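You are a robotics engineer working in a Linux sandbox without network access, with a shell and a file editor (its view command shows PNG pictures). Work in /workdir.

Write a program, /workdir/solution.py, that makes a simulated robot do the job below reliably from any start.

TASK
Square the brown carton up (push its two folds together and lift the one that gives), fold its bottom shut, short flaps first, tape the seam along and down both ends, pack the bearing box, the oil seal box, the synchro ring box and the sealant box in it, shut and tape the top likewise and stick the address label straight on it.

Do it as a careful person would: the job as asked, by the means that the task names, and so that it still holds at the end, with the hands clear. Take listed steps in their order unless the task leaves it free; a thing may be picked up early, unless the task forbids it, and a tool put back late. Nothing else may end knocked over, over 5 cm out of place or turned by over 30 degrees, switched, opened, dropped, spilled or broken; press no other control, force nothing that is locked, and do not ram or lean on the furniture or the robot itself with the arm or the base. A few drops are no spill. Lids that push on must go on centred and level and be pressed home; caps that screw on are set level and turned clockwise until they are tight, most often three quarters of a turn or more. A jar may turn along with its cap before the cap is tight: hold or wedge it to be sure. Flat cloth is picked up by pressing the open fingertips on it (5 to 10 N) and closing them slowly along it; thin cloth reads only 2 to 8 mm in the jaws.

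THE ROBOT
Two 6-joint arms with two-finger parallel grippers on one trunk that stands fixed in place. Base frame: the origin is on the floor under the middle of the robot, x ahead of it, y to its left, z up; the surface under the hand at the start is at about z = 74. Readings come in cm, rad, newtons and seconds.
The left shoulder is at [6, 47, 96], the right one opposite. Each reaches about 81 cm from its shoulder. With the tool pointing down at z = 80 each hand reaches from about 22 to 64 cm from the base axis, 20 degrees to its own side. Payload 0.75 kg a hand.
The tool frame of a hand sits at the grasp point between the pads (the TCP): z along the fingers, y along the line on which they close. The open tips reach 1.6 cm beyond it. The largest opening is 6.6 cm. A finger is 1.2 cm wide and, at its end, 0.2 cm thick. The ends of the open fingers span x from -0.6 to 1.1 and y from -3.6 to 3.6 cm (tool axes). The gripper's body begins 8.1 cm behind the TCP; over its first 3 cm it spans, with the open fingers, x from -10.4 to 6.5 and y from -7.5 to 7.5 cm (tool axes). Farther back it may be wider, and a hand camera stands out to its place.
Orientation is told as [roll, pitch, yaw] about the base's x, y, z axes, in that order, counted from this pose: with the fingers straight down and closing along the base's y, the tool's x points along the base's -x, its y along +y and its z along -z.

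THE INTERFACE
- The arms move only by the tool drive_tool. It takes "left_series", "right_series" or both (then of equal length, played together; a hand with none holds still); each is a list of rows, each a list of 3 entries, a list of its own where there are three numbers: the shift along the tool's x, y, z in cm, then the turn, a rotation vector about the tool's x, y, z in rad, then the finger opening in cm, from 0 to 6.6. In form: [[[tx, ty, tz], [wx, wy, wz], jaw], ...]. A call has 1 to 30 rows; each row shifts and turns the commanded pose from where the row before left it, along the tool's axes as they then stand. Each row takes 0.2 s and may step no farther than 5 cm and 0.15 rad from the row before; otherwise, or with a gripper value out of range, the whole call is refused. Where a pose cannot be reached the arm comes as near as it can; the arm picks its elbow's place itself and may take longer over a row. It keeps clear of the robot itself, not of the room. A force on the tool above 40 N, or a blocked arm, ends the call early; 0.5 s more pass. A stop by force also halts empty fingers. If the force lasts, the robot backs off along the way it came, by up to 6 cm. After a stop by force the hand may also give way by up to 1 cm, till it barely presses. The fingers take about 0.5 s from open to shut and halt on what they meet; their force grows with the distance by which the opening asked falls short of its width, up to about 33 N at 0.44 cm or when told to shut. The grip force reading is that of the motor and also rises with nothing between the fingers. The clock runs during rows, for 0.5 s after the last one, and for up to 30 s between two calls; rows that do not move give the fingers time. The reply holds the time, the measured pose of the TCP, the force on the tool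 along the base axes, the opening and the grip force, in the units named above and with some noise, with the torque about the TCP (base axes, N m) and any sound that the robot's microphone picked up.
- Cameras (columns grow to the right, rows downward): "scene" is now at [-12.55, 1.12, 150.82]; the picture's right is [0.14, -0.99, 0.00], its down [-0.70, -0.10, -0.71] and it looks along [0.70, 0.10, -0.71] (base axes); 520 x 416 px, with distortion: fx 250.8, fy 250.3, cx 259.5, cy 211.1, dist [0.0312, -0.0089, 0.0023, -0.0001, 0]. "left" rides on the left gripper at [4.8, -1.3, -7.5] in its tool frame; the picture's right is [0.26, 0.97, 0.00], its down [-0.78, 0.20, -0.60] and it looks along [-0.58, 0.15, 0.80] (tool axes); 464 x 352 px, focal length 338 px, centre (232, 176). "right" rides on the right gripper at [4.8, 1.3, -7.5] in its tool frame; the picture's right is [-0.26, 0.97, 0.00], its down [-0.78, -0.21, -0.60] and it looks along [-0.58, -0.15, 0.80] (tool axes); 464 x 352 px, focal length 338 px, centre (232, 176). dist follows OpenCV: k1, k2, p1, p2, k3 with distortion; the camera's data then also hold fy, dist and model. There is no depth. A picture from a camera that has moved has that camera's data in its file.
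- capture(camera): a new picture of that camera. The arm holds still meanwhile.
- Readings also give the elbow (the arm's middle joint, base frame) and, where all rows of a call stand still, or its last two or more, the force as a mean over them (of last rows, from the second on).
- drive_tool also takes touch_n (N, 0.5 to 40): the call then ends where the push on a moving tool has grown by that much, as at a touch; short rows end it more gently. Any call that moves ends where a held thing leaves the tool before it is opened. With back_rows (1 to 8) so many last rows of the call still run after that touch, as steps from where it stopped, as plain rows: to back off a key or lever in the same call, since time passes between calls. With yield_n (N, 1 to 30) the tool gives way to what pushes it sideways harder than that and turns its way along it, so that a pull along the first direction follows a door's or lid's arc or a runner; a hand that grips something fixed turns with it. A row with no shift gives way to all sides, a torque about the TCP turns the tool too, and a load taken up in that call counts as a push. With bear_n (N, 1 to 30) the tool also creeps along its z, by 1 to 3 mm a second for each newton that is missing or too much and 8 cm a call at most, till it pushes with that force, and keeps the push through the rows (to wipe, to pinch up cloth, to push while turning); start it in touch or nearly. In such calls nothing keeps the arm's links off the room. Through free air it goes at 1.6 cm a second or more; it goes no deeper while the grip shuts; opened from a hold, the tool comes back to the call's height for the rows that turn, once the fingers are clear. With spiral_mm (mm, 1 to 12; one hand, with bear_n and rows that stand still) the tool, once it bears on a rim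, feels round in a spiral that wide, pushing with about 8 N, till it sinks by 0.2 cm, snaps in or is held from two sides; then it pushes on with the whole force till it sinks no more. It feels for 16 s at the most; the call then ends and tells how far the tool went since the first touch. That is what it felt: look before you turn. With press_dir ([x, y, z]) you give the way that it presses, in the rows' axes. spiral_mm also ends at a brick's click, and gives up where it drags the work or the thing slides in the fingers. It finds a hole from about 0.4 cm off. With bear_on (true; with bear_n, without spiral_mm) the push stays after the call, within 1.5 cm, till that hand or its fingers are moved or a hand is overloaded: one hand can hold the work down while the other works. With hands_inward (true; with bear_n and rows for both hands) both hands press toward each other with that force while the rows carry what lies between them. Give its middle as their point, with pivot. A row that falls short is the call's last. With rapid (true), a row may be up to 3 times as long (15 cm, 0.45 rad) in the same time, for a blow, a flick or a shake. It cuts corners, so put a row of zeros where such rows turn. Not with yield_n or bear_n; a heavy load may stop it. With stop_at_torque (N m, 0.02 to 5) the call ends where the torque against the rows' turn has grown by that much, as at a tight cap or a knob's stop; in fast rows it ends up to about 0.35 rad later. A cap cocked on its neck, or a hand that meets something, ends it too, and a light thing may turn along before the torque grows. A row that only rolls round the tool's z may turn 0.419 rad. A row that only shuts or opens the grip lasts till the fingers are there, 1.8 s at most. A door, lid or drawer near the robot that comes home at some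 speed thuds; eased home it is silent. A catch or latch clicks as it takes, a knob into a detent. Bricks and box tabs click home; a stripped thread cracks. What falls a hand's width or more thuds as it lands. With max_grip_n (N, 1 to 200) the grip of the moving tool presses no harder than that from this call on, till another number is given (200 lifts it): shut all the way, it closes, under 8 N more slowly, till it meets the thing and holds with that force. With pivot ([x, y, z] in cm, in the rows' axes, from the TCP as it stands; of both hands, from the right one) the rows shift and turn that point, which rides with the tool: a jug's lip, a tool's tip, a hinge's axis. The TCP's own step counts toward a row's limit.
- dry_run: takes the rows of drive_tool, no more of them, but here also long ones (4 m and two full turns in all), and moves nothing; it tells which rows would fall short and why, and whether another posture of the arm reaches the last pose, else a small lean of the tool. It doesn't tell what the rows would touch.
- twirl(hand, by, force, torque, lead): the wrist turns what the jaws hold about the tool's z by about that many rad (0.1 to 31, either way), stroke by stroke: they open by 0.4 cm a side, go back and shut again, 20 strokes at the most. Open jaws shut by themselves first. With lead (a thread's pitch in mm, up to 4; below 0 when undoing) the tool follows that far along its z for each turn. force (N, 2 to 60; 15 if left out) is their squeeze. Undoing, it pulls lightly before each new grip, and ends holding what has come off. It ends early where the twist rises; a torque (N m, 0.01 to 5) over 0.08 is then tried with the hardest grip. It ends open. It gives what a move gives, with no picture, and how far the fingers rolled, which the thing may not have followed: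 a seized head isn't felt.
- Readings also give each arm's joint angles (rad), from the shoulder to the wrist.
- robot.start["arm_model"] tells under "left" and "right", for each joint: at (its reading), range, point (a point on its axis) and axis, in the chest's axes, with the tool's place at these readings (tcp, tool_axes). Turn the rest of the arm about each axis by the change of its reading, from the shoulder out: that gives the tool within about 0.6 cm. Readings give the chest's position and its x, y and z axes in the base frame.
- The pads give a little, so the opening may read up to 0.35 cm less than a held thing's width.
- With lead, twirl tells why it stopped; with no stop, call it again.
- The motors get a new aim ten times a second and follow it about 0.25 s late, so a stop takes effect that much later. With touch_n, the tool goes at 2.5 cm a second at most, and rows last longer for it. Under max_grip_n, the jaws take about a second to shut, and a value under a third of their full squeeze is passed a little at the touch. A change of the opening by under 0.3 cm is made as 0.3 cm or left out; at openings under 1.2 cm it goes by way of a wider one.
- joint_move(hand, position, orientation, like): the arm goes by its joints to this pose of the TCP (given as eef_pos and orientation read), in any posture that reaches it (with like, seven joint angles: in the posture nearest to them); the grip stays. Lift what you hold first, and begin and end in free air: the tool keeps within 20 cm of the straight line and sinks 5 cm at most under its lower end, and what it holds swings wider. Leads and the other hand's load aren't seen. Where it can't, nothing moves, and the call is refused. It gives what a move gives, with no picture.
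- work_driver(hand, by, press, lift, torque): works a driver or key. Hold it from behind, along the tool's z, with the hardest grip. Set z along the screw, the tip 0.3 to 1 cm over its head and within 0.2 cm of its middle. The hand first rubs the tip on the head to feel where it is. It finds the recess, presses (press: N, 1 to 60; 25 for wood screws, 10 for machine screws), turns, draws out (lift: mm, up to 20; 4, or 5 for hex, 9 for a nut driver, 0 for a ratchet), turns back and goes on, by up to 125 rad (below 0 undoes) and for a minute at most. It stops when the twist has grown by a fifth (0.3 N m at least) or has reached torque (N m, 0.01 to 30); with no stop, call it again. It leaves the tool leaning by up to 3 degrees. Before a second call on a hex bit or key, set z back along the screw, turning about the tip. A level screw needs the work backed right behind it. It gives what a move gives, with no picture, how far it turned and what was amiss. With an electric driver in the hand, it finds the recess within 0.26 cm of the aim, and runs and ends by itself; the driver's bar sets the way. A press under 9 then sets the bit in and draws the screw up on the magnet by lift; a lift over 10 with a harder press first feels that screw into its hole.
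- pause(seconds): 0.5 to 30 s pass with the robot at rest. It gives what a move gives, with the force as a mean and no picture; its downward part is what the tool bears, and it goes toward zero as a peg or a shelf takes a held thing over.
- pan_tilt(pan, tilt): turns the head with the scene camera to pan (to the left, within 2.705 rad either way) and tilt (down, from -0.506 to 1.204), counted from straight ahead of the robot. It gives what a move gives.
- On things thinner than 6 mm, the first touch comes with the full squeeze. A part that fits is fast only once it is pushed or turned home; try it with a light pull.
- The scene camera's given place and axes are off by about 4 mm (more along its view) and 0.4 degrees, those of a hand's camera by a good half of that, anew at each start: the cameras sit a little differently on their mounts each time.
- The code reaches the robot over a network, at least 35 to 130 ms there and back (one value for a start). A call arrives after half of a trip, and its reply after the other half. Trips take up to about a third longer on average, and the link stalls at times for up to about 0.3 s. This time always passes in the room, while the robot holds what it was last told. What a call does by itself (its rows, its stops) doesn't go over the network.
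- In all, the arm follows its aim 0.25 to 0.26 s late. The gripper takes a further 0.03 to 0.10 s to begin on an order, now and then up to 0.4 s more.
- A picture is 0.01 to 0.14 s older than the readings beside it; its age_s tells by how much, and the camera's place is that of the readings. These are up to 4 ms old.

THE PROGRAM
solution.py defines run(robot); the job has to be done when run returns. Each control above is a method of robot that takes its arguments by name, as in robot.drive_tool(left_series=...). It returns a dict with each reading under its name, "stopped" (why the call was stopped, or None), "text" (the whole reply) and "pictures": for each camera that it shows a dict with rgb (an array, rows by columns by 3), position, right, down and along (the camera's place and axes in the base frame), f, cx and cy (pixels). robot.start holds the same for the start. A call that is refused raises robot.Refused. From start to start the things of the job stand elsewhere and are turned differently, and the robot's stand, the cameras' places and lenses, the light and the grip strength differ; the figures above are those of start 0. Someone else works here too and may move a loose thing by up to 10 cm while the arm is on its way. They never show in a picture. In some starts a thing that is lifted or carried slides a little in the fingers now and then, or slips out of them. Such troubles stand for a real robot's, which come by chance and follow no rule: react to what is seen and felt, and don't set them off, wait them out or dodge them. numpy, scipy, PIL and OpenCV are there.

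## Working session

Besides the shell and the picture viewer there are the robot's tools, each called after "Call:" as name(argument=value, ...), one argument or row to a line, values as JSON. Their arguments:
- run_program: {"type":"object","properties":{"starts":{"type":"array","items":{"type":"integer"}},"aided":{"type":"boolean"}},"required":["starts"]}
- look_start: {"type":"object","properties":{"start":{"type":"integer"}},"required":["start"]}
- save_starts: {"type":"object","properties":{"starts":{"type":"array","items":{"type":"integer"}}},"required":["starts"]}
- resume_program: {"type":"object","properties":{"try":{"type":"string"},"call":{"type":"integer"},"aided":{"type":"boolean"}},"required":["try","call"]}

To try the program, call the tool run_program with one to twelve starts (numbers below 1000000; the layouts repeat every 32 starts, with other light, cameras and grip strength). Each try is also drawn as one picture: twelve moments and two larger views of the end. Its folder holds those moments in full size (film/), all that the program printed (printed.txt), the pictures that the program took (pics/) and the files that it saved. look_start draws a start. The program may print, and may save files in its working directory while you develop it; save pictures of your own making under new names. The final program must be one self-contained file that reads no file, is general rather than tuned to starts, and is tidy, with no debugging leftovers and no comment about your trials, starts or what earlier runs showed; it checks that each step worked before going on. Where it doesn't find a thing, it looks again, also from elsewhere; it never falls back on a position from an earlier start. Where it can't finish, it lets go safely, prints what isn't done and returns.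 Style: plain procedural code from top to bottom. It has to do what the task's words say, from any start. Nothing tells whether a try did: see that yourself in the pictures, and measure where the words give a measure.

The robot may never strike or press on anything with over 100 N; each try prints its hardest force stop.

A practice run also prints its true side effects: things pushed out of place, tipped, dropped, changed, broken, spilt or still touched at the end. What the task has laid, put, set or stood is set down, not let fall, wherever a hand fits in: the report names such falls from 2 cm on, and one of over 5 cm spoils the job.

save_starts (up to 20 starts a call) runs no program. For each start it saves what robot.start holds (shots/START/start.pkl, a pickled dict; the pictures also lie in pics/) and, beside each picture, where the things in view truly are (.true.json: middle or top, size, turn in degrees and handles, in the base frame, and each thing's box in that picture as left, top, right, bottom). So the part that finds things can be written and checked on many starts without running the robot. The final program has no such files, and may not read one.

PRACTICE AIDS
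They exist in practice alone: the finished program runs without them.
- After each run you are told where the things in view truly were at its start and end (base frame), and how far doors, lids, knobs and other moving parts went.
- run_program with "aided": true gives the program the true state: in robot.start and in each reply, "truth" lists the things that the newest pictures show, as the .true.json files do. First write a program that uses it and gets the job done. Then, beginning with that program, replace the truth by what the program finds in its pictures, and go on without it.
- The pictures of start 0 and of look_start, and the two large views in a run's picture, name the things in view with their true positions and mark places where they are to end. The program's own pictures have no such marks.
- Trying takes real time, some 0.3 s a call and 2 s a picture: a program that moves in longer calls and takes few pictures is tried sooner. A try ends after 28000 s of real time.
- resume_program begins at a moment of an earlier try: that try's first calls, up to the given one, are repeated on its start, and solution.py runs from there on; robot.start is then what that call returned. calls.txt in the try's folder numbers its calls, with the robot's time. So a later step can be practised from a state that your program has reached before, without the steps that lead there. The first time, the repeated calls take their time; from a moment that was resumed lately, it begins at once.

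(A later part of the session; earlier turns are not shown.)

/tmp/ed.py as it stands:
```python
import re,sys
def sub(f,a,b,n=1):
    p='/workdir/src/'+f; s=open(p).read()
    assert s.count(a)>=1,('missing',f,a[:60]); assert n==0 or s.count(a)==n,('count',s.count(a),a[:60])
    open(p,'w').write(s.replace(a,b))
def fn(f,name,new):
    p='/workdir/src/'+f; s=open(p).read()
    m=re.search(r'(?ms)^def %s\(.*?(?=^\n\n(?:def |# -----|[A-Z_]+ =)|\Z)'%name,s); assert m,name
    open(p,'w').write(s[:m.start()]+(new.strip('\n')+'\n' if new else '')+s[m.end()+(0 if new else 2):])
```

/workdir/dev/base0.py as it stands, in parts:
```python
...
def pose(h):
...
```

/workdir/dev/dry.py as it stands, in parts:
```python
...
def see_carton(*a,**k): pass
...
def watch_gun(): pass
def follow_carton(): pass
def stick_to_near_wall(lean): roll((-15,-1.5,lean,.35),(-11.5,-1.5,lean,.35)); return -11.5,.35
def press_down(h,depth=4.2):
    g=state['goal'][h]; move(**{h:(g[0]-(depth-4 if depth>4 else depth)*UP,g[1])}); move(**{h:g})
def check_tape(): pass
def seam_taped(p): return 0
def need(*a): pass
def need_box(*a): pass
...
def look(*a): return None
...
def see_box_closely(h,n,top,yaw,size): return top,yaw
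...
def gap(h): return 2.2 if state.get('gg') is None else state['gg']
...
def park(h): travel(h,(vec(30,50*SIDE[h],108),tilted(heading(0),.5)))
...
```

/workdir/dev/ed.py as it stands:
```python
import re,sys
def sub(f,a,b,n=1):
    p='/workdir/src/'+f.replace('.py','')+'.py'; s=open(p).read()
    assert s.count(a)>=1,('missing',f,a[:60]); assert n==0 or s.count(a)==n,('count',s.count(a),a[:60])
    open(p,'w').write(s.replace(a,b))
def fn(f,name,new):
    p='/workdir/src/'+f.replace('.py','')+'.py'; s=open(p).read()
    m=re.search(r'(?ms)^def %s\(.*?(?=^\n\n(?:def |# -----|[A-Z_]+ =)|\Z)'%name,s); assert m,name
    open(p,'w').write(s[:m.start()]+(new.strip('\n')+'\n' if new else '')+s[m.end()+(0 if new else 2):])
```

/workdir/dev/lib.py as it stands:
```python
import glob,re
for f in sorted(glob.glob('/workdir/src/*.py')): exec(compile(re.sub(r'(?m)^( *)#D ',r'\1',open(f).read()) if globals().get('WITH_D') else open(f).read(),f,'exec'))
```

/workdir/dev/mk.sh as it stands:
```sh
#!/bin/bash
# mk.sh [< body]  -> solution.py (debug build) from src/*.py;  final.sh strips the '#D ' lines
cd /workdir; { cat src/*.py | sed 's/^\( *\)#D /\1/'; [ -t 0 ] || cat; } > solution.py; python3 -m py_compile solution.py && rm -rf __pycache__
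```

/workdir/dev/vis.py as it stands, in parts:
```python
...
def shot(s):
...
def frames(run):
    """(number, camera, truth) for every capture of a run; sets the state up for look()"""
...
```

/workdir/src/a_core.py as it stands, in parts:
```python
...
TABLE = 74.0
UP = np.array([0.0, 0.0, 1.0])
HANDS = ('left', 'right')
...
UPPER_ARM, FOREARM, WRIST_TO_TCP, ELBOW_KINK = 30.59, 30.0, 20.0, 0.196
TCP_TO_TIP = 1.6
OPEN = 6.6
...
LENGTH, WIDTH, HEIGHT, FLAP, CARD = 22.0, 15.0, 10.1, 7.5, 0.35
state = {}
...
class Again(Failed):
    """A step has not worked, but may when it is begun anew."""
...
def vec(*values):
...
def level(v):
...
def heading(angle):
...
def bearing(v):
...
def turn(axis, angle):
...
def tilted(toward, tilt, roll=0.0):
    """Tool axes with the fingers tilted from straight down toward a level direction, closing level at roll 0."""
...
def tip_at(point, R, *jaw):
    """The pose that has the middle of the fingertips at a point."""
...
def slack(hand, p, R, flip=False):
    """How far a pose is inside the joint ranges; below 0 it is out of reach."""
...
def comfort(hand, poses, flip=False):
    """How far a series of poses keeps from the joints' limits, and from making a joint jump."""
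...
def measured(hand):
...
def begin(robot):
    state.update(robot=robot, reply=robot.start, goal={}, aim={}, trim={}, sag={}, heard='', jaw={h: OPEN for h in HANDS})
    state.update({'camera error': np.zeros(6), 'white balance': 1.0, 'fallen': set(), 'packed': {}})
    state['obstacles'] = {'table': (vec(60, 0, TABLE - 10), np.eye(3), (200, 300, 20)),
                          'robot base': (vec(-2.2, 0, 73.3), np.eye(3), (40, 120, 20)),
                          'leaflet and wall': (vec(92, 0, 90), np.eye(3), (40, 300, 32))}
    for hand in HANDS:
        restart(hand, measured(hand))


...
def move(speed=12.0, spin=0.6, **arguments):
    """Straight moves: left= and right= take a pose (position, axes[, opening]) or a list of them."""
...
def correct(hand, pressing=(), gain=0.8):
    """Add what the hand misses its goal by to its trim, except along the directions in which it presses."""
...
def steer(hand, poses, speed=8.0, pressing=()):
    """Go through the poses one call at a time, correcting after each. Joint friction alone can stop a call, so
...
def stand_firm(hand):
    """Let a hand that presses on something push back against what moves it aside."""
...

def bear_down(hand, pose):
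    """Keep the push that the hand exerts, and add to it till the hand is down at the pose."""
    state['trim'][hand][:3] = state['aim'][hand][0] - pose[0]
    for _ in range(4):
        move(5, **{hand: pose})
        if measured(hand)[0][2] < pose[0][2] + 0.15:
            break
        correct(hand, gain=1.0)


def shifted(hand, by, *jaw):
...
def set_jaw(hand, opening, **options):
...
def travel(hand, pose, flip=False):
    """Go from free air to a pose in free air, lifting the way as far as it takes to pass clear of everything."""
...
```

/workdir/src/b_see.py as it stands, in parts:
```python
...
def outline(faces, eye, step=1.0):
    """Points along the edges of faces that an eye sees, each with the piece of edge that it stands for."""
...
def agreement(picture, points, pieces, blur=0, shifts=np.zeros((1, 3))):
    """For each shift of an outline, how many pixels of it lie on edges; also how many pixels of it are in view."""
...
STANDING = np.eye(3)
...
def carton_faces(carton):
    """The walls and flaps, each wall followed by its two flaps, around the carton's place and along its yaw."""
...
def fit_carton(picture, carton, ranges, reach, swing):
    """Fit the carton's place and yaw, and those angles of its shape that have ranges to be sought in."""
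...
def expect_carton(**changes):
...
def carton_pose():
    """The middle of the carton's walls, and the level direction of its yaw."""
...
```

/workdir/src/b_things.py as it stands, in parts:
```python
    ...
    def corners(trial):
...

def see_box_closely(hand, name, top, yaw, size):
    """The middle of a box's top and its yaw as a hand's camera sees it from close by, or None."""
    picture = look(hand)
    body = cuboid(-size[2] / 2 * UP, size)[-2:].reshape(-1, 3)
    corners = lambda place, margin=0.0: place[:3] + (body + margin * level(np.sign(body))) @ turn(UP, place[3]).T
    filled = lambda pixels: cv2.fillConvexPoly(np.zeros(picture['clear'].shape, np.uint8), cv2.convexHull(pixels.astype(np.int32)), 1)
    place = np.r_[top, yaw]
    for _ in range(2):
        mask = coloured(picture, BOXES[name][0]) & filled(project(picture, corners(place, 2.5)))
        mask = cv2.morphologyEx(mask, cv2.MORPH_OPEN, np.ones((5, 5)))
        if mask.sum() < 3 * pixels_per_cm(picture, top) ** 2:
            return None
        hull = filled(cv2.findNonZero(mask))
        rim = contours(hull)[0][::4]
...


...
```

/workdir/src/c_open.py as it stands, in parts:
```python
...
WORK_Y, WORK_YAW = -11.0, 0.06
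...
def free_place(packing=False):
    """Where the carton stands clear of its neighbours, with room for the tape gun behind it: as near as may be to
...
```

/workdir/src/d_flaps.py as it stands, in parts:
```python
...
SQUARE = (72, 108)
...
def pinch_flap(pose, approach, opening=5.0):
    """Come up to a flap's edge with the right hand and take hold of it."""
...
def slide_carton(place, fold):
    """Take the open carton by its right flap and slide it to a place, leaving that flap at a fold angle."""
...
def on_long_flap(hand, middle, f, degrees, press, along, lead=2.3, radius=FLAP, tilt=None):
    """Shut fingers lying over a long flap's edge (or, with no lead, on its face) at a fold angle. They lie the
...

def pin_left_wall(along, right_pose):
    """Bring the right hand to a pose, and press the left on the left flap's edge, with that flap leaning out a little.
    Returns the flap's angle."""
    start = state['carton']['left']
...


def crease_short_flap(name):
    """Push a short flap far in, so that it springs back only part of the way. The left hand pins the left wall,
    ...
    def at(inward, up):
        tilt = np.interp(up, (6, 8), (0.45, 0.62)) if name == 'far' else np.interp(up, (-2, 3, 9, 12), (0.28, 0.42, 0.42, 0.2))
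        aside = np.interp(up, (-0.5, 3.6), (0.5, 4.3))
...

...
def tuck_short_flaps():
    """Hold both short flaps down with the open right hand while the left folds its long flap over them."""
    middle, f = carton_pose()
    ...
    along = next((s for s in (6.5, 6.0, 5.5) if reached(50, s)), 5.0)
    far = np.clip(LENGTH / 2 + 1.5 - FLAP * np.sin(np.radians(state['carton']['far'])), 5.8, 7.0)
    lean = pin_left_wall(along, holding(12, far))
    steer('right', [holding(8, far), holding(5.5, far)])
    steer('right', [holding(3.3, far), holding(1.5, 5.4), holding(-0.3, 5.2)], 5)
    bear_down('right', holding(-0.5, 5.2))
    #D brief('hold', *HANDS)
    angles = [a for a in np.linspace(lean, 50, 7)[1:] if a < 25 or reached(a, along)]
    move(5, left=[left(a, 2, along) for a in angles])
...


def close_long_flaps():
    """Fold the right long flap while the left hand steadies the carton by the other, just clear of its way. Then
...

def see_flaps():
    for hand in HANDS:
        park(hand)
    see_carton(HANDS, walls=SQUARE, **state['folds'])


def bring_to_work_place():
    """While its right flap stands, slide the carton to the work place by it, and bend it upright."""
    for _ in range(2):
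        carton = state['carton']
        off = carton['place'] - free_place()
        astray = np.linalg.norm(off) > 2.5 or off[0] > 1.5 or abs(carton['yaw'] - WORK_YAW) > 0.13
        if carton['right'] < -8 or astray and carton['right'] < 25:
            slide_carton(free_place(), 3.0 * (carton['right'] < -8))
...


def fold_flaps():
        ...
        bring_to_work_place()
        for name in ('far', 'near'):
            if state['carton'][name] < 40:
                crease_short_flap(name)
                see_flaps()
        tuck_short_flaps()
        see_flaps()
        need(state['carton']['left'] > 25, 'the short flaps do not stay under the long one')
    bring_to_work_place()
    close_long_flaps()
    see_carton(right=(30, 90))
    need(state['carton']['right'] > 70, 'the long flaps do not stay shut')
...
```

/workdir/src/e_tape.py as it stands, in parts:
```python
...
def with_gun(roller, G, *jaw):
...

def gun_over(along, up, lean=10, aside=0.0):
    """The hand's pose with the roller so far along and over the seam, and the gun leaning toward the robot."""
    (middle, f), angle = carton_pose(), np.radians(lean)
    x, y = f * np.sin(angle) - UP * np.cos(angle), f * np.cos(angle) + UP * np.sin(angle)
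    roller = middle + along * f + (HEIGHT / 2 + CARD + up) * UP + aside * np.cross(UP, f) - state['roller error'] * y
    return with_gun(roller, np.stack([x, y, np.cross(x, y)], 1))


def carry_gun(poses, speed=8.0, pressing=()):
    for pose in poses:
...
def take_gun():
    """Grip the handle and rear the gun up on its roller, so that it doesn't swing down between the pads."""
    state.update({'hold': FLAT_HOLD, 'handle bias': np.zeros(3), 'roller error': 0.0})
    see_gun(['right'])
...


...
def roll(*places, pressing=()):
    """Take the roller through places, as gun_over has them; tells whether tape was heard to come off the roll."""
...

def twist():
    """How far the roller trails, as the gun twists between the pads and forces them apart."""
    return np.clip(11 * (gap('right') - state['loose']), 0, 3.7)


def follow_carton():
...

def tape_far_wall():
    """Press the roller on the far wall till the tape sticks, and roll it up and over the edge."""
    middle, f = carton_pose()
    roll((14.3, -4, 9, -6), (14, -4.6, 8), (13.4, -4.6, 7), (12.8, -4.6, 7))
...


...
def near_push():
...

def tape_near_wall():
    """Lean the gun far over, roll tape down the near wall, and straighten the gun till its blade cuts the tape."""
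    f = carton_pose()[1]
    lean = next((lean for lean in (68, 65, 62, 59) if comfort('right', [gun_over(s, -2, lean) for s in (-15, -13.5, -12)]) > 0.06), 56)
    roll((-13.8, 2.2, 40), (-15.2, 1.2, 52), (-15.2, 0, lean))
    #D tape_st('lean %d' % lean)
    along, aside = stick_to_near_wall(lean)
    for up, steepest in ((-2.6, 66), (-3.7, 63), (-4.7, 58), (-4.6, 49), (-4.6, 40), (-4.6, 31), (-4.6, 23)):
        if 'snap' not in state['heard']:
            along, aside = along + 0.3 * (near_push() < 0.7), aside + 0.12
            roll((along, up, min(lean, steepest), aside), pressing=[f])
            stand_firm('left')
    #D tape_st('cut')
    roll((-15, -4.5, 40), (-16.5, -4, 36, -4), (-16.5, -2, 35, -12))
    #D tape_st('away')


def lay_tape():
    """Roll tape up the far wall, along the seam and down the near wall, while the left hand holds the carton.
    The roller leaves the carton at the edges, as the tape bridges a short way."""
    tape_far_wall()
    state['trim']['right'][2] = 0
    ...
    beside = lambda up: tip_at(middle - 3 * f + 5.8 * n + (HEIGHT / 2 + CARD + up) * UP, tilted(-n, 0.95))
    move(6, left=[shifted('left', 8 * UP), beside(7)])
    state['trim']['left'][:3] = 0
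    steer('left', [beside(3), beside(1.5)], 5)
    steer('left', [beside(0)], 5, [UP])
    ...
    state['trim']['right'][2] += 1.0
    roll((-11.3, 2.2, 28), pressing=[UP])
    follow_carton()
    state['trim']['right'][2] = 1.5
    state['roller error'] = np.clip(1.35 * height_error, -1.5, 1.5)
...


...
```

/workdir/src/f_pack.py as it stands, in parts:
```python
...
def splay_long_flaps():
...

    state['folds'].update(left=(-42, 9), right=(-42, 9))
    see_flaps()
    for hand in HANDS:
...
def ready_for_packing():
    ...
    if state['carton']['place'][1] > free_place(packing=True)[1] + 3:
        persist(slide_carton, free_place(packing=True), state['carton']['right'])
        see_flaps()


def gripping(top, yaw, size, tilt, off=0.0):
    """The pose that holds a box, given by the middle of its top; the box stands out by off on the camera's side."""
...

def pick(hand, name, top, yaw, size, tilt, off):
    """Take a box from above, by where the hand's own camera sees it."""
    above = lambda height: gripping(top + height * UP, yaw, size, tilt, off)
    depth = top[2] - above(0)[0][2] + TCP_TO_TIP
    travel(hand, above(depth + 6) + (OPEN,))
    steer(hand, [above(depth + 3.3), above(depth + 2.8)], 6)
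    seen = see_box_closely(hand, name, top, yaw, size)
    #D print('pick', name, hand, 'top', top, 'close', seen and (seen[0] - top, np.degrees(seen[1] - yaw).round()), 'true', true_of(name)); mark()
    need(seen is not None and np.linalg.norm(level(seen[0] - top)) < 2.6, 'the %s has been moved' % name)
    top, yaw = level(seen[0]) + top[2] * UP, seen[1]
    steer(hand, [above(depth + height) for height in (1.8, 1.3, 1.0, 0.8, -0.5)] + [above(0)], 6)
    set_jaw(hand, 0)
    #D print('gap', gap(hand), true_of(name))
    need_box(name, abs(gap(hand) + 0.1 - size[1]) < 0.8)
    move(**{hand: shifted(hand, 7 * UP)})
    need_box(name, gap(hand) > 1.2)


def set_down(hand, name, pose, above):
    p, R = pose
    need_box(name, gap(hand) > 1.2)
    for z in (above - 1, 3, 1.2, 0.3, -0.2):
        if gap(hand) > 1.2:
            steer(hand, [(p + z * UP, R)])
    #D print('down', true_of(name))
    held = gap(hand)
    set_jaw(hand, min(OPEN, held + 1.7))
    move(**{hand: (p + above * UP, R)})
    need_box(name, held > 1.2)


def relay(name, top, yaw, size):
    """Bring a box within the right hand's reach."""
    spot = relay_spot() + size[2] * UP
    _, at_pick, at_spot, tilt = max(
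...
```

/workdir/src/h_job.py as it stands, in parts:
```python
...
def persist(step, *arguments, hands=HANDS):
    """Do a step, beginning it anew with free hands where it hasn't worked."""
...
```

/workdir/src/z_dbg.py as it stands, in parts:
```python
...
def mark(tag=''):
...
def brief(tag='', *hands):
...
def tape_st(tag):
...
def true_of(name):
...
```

View /workdir/pics/a.png

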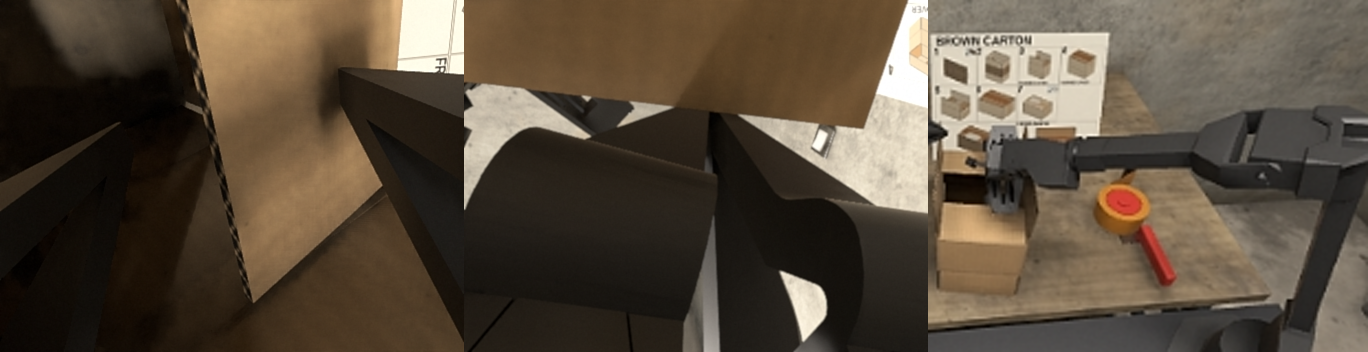

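```bash
cd /workdir; rm -rf /tmp/src_095; cp -r src /tmp/src_095; cat > /tmp/e1.py <<'E'
exec(open('/workdir/dev/ed.py').read())
# --- core
fn('a_core','bear_down','''def bear_down(hand, pose):
    """Keep the push that the hand exerts, and add to it till the hand is down at the pose; tells whether it is nearly."""
    state['trim'][hand][:3] = state['aim'][hand][0] - pose[0]
    for _ in range(3):
        if move(5, **{hand: pose}) or measured(hand)[0][2] < pose[0][2] + 0.15:
            break
        correct(hand, gain=1.0)
    return measured(hand)[0][2] < pose[0][2] + 0.6
''')
sub('a_core',"'white balance': 1.0, 'fallen'","'white balance': 1.0, 'slide error': 0.0, 'fallen'")
# --- flaps
fn('d_flaps','slide_carton','''def slide_carton(place, yaw, straighten=False):
    """Take the open carton by its right flap and slide it to a place. Long flaps that lean out can be straightened
    meanwhile."""
    def holding(middle, f, degrees):
        R = turn(f, -np.radians(degrees)) @ tilted(f, 0.0)
        return middle - (WIDTH + CARD) / 2 * np.cross(UP, f) + HEIGHT / 2 * UP - (FLAP - 3.0) * R[:, 2], R

    (middle, f), start = carton_pose(), state['carton']['right']
    fold = max(0.0, -0.5 * start) if straighten else start
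    p, R = holding(middle, f, start)
    pinch_flap((p, R), -8 * R[:, 2], OPEN)
    p, R = holding(level(place) + middle[2] * UP, heading(yaw - state['slide error']), fold)
    steer('right', [(p, R)] * 2, 6)
    expect_carton(place=place, yaw=yaw, right=0.0 if straighten else start)
    if straighten and state['carton']['left'] < -12:
        straighten_left_flap()
    set_jaw('right', 5.0)
    move(right=shifted('right', -8 * R[:, 2]))
    see_flaps()
    state['slide error'] = np.clip(state['slide error'] + 0.6 * (state['carton']['yaw'] - yaw), -0.1, 0.1)
''')
sub('d_flaps','''def pin_left_wall(''','''def straighten_left_flap():
    """Push the left flap, which leans out, so far in that it springs back to upright."""
    start, (middle, f) = state['carton']['left'], carton_pose()
    face = lambda degrees: on_long_flap('left', middle, f, degrees, 0, -2, 0, 5.0)
    p, R, _ = face(start)
    outside = (p + 3.5 * np.cross(UP, f), R, 0.0)
    travel('left', outside)
    steer('left', [outside] + [face(share * start) for share in (1, 0.4, -0.2, -0.7, -0.7)], 6)
    #D brief('straighten', *HANDS)
    state['trim']['left'][:2] = 0
    move(8, left=outside)
    expect_carton(left=-3)


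def pin_left_wall(''')
sub('d_flaps','''    far = np.clip(LENGTH / 2 + 1.5 - FLAP * np.sin(np.radians(state['carton']['far'])), 5.8, 7.0)
    lean = pin_left_wall(along, holding(12, far))
    steer('right', [holding(8, far), holding(5.5, far)])
    steer('right', [holding(3.3, far), holding(1.5, 5.4), holding(-0.3, 5.2)], 5)
    bear_down('right', holding(-0.5, 5.2))
    #D brief('hold', *HANDS)
''','''    lean = pin_left_wall(along, holding(12, 6.2))
    for far in (6.2, 5.2):
        state['trim']['right'][:] = 0
        steer('right', [holding(8, far), holding(5.5, far)])
        steer('right', [holding(3.3, far), holding(1.5, far - 0.7), holding(-0.3, far - 0.9)], 5)
        held = bear_down('right', holding(-0.5, far - 0.9))
        #D brief('hold', *HANDS)
        if held:
            break
''')
sub('d_flaps','''    """Hold both short flaps down with the open right hand while the left folds its long flap over them."""''','''    """Hold both short flaps down with the open right hand while the left folds its long flap over them. Where the
    far finger has landed too near the hinge to push its flap down, it tries nearer to the edge."""''')
fn('d_flaps','see_flaps','''def see_flaps():
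    """Look at the carton with both hands out of view. Short flaps that lie flat show that a long one holds them."""
    for hand in HANDS:
        park(hand)
    see_carton(HANDS, walls=SQUARE, **state['folds'])
    if min(state['carton']['far'], state['carton']['near']) > 72 and state['carton']['left'] < 25:
        see_carton(HANDS, left=(27, 57))
''')
fn('d_flaps','bring_to_work_place','''def bring_to_work_place(yaw=WORK_YAW):
    """While its right flap stands, slide the carton to the work place by it, and bend the long flaps upright."""
    for _ in range(2):
        carton = state['carton']
        off = carton['place'] - free_place()
        astray = np.linalg.norm(off) > 2.5 or off @ heading(0.6) > 1.2 or not -0.1 < carton['yaw'] - yaw < 0.13
        if carton['right'] < -8 or (astray or carton['left'] < -12) and carton['right'] < 25:
            slide_carton(free_place(), yaw, straighten=True)
''')
sub('d_flaps','''        bring_to_work_place()
        for name in ('far', 'near'):
            if state['carton'][name] < 40:
                crease_short_flap(name)
                see_flaps()
        tuck_short_flaps()
''','''        for name in ('far', 'near'):
            if state['carton'][name] < 40:
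                bring_to_work_place()
                crease_short_flap(name)
                see_flaps()
        bring_to_work_place()
        tuck_short_flaps()
''')
sub('d_flaps','''    bring_to_work_place()
    close_long_flaps()''','''    bring_to_work_place(2 * WORK_YAW)
    close_long_flaps()''')
# --- packing
sub('f_pack','''        persist(slide_carton, free_place(packing=True), state['carton']['right'])
        see_flaps()
''','''        persist(slide_carton, free_place(packing=True), WORK_YAW)
''')
fn('f_pack','pick','''def pick(hand, name, top, yaw, size, tilt, off):
    """Take a box from above, by where the hand's own camera sees it, first from farther off and then from close by.
    A finger that lands on the box shifts the hand; the next try is the other way."""
    above = lambda height: gripping(top + height * UP, yaw, size, tilt, off)
    depth = top[2] - above(0)[0][2] + TCP_TO_TIP
    p, R = above(depth + 6)
    glance = R @ turn((0, 1, 0), 0.11)
    travel(hand, (p + WRIST_TO_TCP * (glance - R)[:, 2], glance, OPEN))
    for reach, heights in ((4.5, (3.3, 2.8)), (2.5, (1.8,))):
        seen = see_box_closely(hand, name, top, yaw, size, reach)
        #D print('pick', name, hand, 'top', top, 'close', seen and (seen[0] - top, np.degrees(seen[1] - yaw).round()), 'true', true_of(name)); mark()
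        need(seen is not None and np.linalg.norm(level(seen[0] - top)) < reach, 'the %s has been moved' % name)
        top, yaw = level(seen[0]) + top[2] * UP, seen[1]
        steer(hand, [above(depth + height) for height in heights], 6)
    aside = None
    for shift in (0.6, -1.1, 0.0):
        steer(hand, [above(depth + height) for height in (1.3, 1.0, 0.8)], 6)
        trim = state['trim'][hand]
        steer(hand, [above(depth - 0.5), above(0)], 6)
        (p, R), p_now = above(0), measured(hand)[0]
        if p_now[2] - p[2] < 0.62 * depth:
            break
        #D print('landed on the box', (p_now - p) @ R)
        aside = np.sign((p - p_now) @ R[:, 1]) * R[:, 1] if aside is None else aside
        state['trim'][hand], top = trim, top + shift * aside
        move(6, **{hand: shifted(hand, (depth + 2.2) * UP)})
    else:
        raise Again('the fingers do not get round the %s' % name)
    set_jaw(hand, 0)
    #D print('gap', gap(hand), true_of(name))
    need_box(name, abs(gap(hand) + 0.1 - size[1]) < 0.8)
    move(**{hand: shifted(hand, 7 * UP)})
    need_box(name, gap(hand) > 1.2)
''')
sub('f_pack','''    for z in (above - 1, 3, 1.2, 0.3, -0.2):
        if gap(hand) > 1.2:
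            steer(hand, [(p + z * UP, R)])
''','''    for z in (above - 1, 3, 1.2, 0.4, 0.0):
        steer(hand, [(p + z * UP, R)])
        if gap(hand) < 1.2 or z < 2 and measured(hand)[0][2] > state['aim'][hand][0][2]:
            break
''')
sub('b_things','def see_box_closely(hand, name, top, yaw, size):','def see_box_closely(hand, name, top, yaw, size, reach):')
sub('b_things','corners(place, 2.5)))','corners(place, reach)))')
# --- tape
fn('e_tape','gun_over','''def gun_over(along, up, lean=10, aside=0.0):
    """The hand's pose with the roller so far along and over the seam, and the gun leaning toward the robot.
    Leaning far, the gun is turned from the seam by state['skew']."""
    (middle, f), angle = carton_pose(), np.radians(lean)
    g = heading(bearing(f) + np.interp(lean, (28, 40), (0, state['skew'])))
    x, y = g * np.sin(angle) - UP * np.cos(angle), g * np.cos(angle) + UP * np.sin(angle)
    roller = middle + along * f + (HEIGHT / 2 + CARD + up) * UP + aside * np.cross(UP, f) - state['roller error'] * y
    return with_gun(roller, np.stack([x, y, np.cross(x, y)], 1))
''')
sub('e_tape',"'roller error': 0.0})","'roller error': 0.0, 'skew': 0.0})")
fn('e_tape','twist','''def twist():
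    """How far the roller trails, as the gun twists between the pads and forces them apart."""
    state['loose'] = min(state['loose'], gap('right'))
    return min(11 * (gap('right') - state['loose']), 3.7)
''')
fn('e_tape','stick_to_near_wall','''def on_near_wall(along, up, lean, aside):
    """Press the roller on the near wall, with the hand as much higher as the twisting gun lets the roller sink."""
    rip = roll((along, up + twist() * np.sin(np.radians(lean)), lean, aside), pressing=[carton_pose()[1]])
    stand_firm('left')
    return rip


def stick_to_near_wall(lean):
    """Press the roller on the near wall till tape comes off. As it sticks only in line with the strip, the roller
    tries to either side too. Returns how far along and aside the roller is aimed."""
    along = -15.0
    for aside, firm_steps in ((0.2, 2), (-1.2, 2), (1.6, 2), (0.2, 4), (-2.4, 3), (2.8, 3)):
        for _ in range(2):
            roll((along, -1.5 + twist() * np.sin(np.radians(lean)), lean, aside))
        while firm_steps and along < -7.5 + 0.4 * twist() and state['goal']['right'][0] is not measured_goal():
            along += 0.6
            if on_near_wall(along, -1.5, lean, aside) or 'snap' in state['heard']:
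                #D tape_st('stuck %.1f' % aside)
                return along, aside
            firm_steps -= near_push() > 0.85
        #D tape_st('not stuck %.1f' % aside)
        along = min(along - 3.6, -11.0)
        on_near_wall(along, -1.5, lean, aside)
    return along, 0.0
'''.replace(" and state['goal']['right'][0] is not measured_goal()"," and in_place(along, -1.5, lean, aside)"))
sub('e_tape','''def on_near_wall(''','''def in_place(*place):
    return np.linalg.norm(measured('right')[0] - gun_over(*place)[0]) < 3 + twist()


def on_near_wall(''')
fn('e_tape','tape_near_wall','''def tape_near_wall():
    """Lean the gun far over, roll tape down the near wall, and straighten the gun till its blade cuts the tape."""
    leaning = lambda lean: [(-13.8, 2.2, 40), (-15.2, 1.2, 52), (-15.2, 0, lean)]

    def ease_of(choice):
        state['skew'], lean = choice
        places = [(-11.3, 2.2, 28)] + leaning(lean) + [(along, -2, lean) for along in (-15, -13.5, -12)]
        return min(comfort('right', [gun_over(*place) for place in places]), 0.06) - 0.2 * state['skew'] + 0.0003 * lean

    state['skew'], lean = max(((skew, lean) for skew in np.arange(0, 0.25, 0.04) for lean in range(56, 69, 3)), key=ease_of)
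    roll(*leaning(lean))
    #D tape_st('lean %d skew %.2f' % (lean, state['skew']))
    along, aside = stick_to_near_wall(lean)
    for up, steepest in ((-2.6, 66), (-3.7, 63), (-4.7, 58), (-4.6, 49), (-4.6, 40), (-4.6, 31), (-4.6, 23)):
        if 'snap' not in state['heard']:
            along, aside = along + 0.3 * (near_push() < 0.7), aside + 0.12
            on_near_wall(along, up, min(lean, steepest), aside)
    #D tape_st('cut')
    roll((-15, -4.5, 40), (-16.5, -4, 36, -4), (-16.5, -2, 35, -12))
    #D tape_st('away')
''')
sub('e_tape','''    follow_carton()
    middle, f = carton_pose()
    n = np.cross(UP, f)
    beside = lambda up: tip_at(middle - 3 * f + 5.8 * n + (HEIGHT / 2 + CARD + up) * UP, tilted(-n, 0.95))
    move(6, left=[shifted('left', 8 * UP), beside(7)])
''','''    move(6, left=[shifted('left', 8 * UP), beside(7)])
    follow_carton()
''')
sub('e_tape','''    tape_far_wall()
    state['trim']['right'][2] = 0
''','''    def beside(up):
        middle, f = carton_pose()
        n = np.cross(UP, f)
        return tip_at(middle - 3 * f + 5.8 * n + (HEIGHT / 2 + CARD + up) * UP, tilted(-n, 0.95))

    tape_far_wall()
    state['trim']['right'][2] = 0
''')
sub('e_tape','''    roll((-11.3, 2.2, 28), pressing=[UP])
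    follow_carton()
''','''    roll((-11.3, 2.2, 28), pressing=[UP])
''')
E
python3 /tmp/e1.py; grep -n "slide_carton\|gun_over\|see_box_closely" src/[bcg]*.py dev/dry.py; cat dev/dry.py | head -80
```

```text
src/b_things.py:106:def see_box_closely(hand, name, top, yaw, size, reach):
dev/dry.py:44:def see_box_closely(h,n,top,yaw,size): return top,yaw
# kinematic dry run of the whole job on the 32 layouts, with ideal sight
import sys; sys.path.insert(0,'/workdir/dev')
exec(open('/workdir/dev/fake.py').read().split('def brief')[0])
from layouts import things, flatpose
def setup(s):
    r=Fake(); begin(r); T=things(s); A,a=flatpose(T); u=heading(a); A=np.r_[A,TABLE]
    state.pop('gun home',None); state.pop('board home',None)
    c=dict.fromkeys(FLAP_NAMES+('lower',),0.0); c.update(walls=2.0,attitude=LYING,place=A+18.5*u,yaw=a); note_carton(c)
    g=T.get('red tape gun') or {'centre':(45,c['place'][1]-30,76.9),'yaw':0}
    G=turn(UP,np.radians(g['yaw'])); roller=vec(*g['centre'])+G@vec(14.15,-5.05,0); state['gun']=(roller,G)
    state['obstacles']['gun'] = (roller + G @ vec(-7.4, 5.1, 0), G, (17.2, 12.6, 2 * GUN_HALF_WIDTH))
    state['obstacles']['handle'] = (roller + G @ HANDLE.mean((0, 1)), G, np.ptp(HANDLE, axis=(0, 1)))
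    bx={n:(vec(*T[n]['centre'])+BOXES[n][1][2]/2*UP,np.radians(T[n]['yaw'])) for n in BOXES if n in T}
    b=T.get('order board') or {'centre':np.mean([v[0] for v in bx.values()],0),'yaw':T['bearing box']['yaw']-4}
    state['obstacles']['board']=(vec(*b['centre'][:2],76),turn(UP,np.radians(b['yaw'])),(20,26,4))
    l=T.get('address label') or {'centre':(63,b['centre'][1]-5,81.5),'yaw':-90}; al=heading(np.radians(l['yaw']+90))
    state['label']=(vec(*l['centre']),al)
    state['obstacles']['feeder']=(vec(*l['centre'])+2.6*al-3.75*UP,turn(UP,bearing(al)),FEEDER)
    state['bx']=bx
    for n in BOXES:
        t,y=bx.get(n) or list(bx.values())[0]; state['obstacles'][n]=(t-UP,turn(UP,y),BOXES[n][1])
    return r
def see_carton(*a,**k): pass
def confirm_carton(): pass
def confirm_attitude(b): pass
def see_gun(*a): pass
def see_label(): pass
def watch_gun(): pass
def follow_carton(): pass
def stick_to_near_wall(lean): roll((-15,-1.5,lean,.35),(-11.5,-1.5,lean,.35)); return -11.5,.35
def press_down(h,depth=4.2):
    g=state['goal'][h]; move(**{h:(g[0]-(depth-4 if depth>4 else depth)*UP,g[1])}); move(**{h:g})
def check_tape(): pass
def seam_taped(p): return 0
def need(*a): pass
def need_box(*a): pass
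def feel_table(hand,pose,heights=0): move(**{hand:pose}); return 0.0
def see_held_gun(h): return h,1
def see_handle(h): return h
def see_box(n): return (state["bx"].get(n) or list(state["bx"].values())[0])+(BOXES[n][1],)
def loose_box(*a): return 1
def look(*a): return None
def in_carton(n): return True
def see_box_closely(h,n,top,yaw,size): return top,yaw
def find_label(p,z,reg,yaw=0): return vec(reg[0],reg[1],z),heading(yaw)
def see_held_label(h,al): return tip(h)+4*al,bearing(al)
def seek(w,f,*a): return f(None)
def gap(h): return 2.2 if state.get('gg') is None else state['gg']
_squeeze=squeeze
def squeeze(*a): _squeeze(*a); return True
_sb=slide_board
def see_board(): pass
def slide_board(sh):
    _sb(sh)
    for n in ['board']+list(BOXES): o=state['obstacles'][n]; state['obstacles'][n]=(o[0]+sh,)+o[1:]
    for n in state['bx']: state['bx'][n]=(state['bx'][n][0]+sh,state['bx'][n][1])
_relay=relay
def relay(n,top,yaw,size):
    sp=relay_spot(); _relay(n,top,yaw,size); state['bx'][n]=(sp+BOXES[n][1][2]*UP,bearing(state['goal']['left'][1][:,0])*0+0.3)
_raise=raise_tube
def raise_tube(A,u,d): _raise(A,u,d)
_jm=joint_move
def joint_move(h,q):
    q0=joints(h); c=clearance(h,q0+(q-q0)*np.linspace(0.15,0.85,12)[:,None]).min(); state['clr']=min(state.get('clr',9),c); _jm(h,q)
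def park(h): travel(h,(vec(30,50*SIDE[h],108),tilted(heading(0),.5)))
STEPS=[('way',make_way),('sq',square_up),('stand',stand_up),('fold',fold_flaps),('take',take_gun),('lay',lay_tape),('back',put_gun_back),('park',lambda:[park(h) for h in HANDS]),('tip',tip_on_end),('upr',set_upright),('splay',ready_for_packing)]+[('p%d'%i,lambda n=n:pack(n)) for i,n in enumerate(BOXES)]+[('fold2',fold_flaps),('park',lambda:[park(h) for h in HANDS]),('label',put_label_on),('press',press_label)]
def dry(s,lim=0.0,only=None):
    r=setup(s); out=[]
    for name,fn in STEPS:
        r.worst={}; state['clr']=9
        try: fn()
        except Failed as e: out.append('%s FAIL %s'%(name,e))
        if only and name not in only: continue
        for h,w in r.worst.items():
            if w[0]<lim: out.append('%s:%s %s%.2f'%(name,h[0],w[1],w[0]))
        if state['clr']<0.5: out.append('%s:clr%.1f'%(name,state['clr']))
    return out
if __name__=='__main__':
    for s in (list(map(int,sys.argv[1:])) or range(32)): print(s,*dry(s),free_place()[:2].round(1),sep=' | ',flush=True)
```

```bash
cd /workdir; cat > /tmp/e2.py <<'E'
exec(open('/workdir/dev/ed.py').read())
sub('f_pack','''        need(seen is not None and np.linalg.norm(level(seen[0] - top)) < reach, 'the %s has been moved' % name)
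        top, yaw = level(seen[0]) + top[2] * UP, seen[1]
''','''        if seen is not None and np.linalg.norm(level(seen[0] - top)) < reach:
            top, yaw = level(seen[0]) + top[2] * UP, seen[1]
        else:
            need(reach > 3, 'the %s has been moved' % name)
''')
E
python3 /tmp/e2.py; sed -i 's/def see_box_closely(h,n,top,yaw,size)/def see_box_closely(h,n,top,yaw,size,reach)/' dev/dry.py; sed -i "s/^def squeeze(\*a).*/&/" dev/dry.py; (python3 dev/dry.py 0 1 2 3 4 5 6 7 > /tmp/d1.txt 2>&1 &) ; (python3 dev/dry.py 9 12 18 20 23 26 28 31 > /tmp/d2.txt 2>&1 &)
cat > /tmp/t33.py <<'E'
exec(open('/workdir/dev/vis.py').read())
import re
for d in sorted(glob.glob('/workdir/runs/095_start*')):
    held=[int(n) for n in re.findall(r'#(\d+) held c',open(d+'/out.txt').read())]; out=[]
    for n,cam,T in frames(d.split('/')[-1]+'/'):
        if n-1 in held:
            pic=look(); c=fit_carton(pic,state['carton'],{},2.0,0.08); m=[]
            for a in (30,36,42,48,54,60,88):
                t=dict(c,right=a); faces=t['place']+carton_faces(t)@turn(UP,t['yaw']).T
                on,iv=agreement(pic,*outline(faces,pic['position'],1.5)); m.append(on[0]-0.2*iv)
            out.append(' '.join('%.0f'%(x-m[-1]) for x in m[:-1]))
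    print(d[-2:],' | '.join(out))
shot(0)
for off,yaw in (((0,0),.06),((1.45,0),.06),((1.45,0),.19),((0.3,1.7),.19),((1.5,1.3),.06)):
    state['carton']=dict(attitude=STANDING,place=vec(41.2+off[0],-11+off[1],TABLE),yaw=yaw,walls=90,lower=0,right=0,left=0,far=0,near=0)
    middle,f=carton_pose(); n=np.cross(UP,f); hinge=middle+11*f+(HEIGHT/2-CARD)*UP
    print(off,yaw,[round(slack('right',*tip_at(hinge+2.6*f+4.3*n+up*UP,tilted(f,np.interp(up,(6,8),(.45,.62)),np.pi/2))),2) for up in (10.2,8.3,6.6)])
E
python3 /tmp/t33.py; sleep 45; cat /tmp/d1.txt /tmp/d2.txt
```

```text
67 -1 5 3 -4 -17 -18 | -30 -15 -13 -12 -11 -10
68 7 8 4 -5 -12 -14 | -10 -6 -7 -6 -11 -19 | -28 -26 -18 -16 -13 -9
70 -46 -48 -47 -46 -42 -38 | -39 -39 -30 -22 -21 -15
71 -21 -17 -16 -11 -8 -7
72 -40 -37 -23 -23 -24 -20
74 -28 -27 -29 -23 -16 -13 | -46 -36 -29 -30 -24 -15
75 -38 -37 -33 -29 -25 -29 | -30 -25 -23 -20 -17 -15
77 
78 -25 -15 -12 -10 -13 -11 | -9 -6 -17 -12 -8 -9
79 -33 -30 -30 -24 -22 -19 | -28 -20 -24 -22 -15 -9
88 -23 -17 -14 -9 -8 -3 | -18 -15 -15 -14 -13 -11
90 -2 -16 -19 -15 -6 -4
(0, 0) 0.06 [0.13, 0.22, 0.04]
(1.45, 0) 0.06 [-0.01, 0.11, -0.18]
(1.45, 0) 0.19 [0.04, 0.15, -0.13]
(0.3, 1.7) 0.19 [-0.05, 0.08, -0.35]
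(1.5, 1.3) 0.06 [-0.35, -0.06, -0.35]
0 | fold:r far@d231 -0.02 | [ 41.2 -11. ]
1 | fold:r far@d231 -0.02 | [ 41.2 -11. ]
2 | fold:r far@d231 -0.02 | [ 41.2 -11. ]
3 | fold:r far@d231 -0.02 | [ 41.2 -11. ]
4 | sq:l jump@c194 -0.17 | fold:r far@d231 -0.02 | [ 41.2 -11. ]
5 | fold:r far@d231 -0.02 | [ 41.2 -11. ]
6 | upr:clr0.0 | [ 39. -17.]
7 | fold:r far@d231 -0.02 | [ 41.2 -11. ]
9 | upr:clr0.1 | p3:clr-0.2 | [ 39.2 -15.5]
12 | fold:r far@d231 -0.02 | [ 41.2 -11. ]
18 | [ 40.1 -13.5]
20 | fold:r far@d231 -0.02 | [ 41.2 -11. ]
23 | upr:clr0.0 | label:clr0.2 | [ 39. -17.]
26 | upr:clr-0.0 | [ 39.  -17.5]
28 | upr:clr-0.0 | [ 39.  -17.5]
31 | fold:r far@d231 -0.02 | [ 41.2 -11. ]
```

```bash
cd /workdir; cat > /tmp/e3.py <<'E'
exec(open('/workdir/dev/ed.py').read())
sub('d_flaps',"tilt = np.interp(up, (6, 8), (0.45, 0.62)) if name","tilt = np.interp(inward, (-2.6, 0), (0.65, 0.45)) if name")
sub('d_flaps',"see_carton(right=(30, 90))","see_carton(right=(46, 90))")
E
python3 /tmp/e3.py; python3 dev/dry.py 0 6 18; dev/mk.sh </dev/null
```

```text
0 | fold:r far@d231 -0.02 | [ 41.2 -11. ]
6 | upr:clr0.0 | [ 39. -17.]
18 | [ 40.1 -13.5]
```

```bash
cd /workdir; sed -n 229,232p src/d_flaps.py; grep -n "far@\|'far'" dev/fake.py | head -3
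```

```text
    deep = tip('right')[2] < hinge[2] - 0.5
    state['trim']['right'][2] = 0
    move(right=[shifted('right', (4 - up) * UP), at(5.5, 12)] if deep else shifted('right', (11 - up) * UP))
    move(left=shifted('left', 6.5 * UP))
29:        s.worst[h]=(min(w[0],v[k]),['q2','far','near','q5','q6','q6-','q7','jump'][k]+where() if v[k]<w[0] else w[1],max(w[2],d))
```

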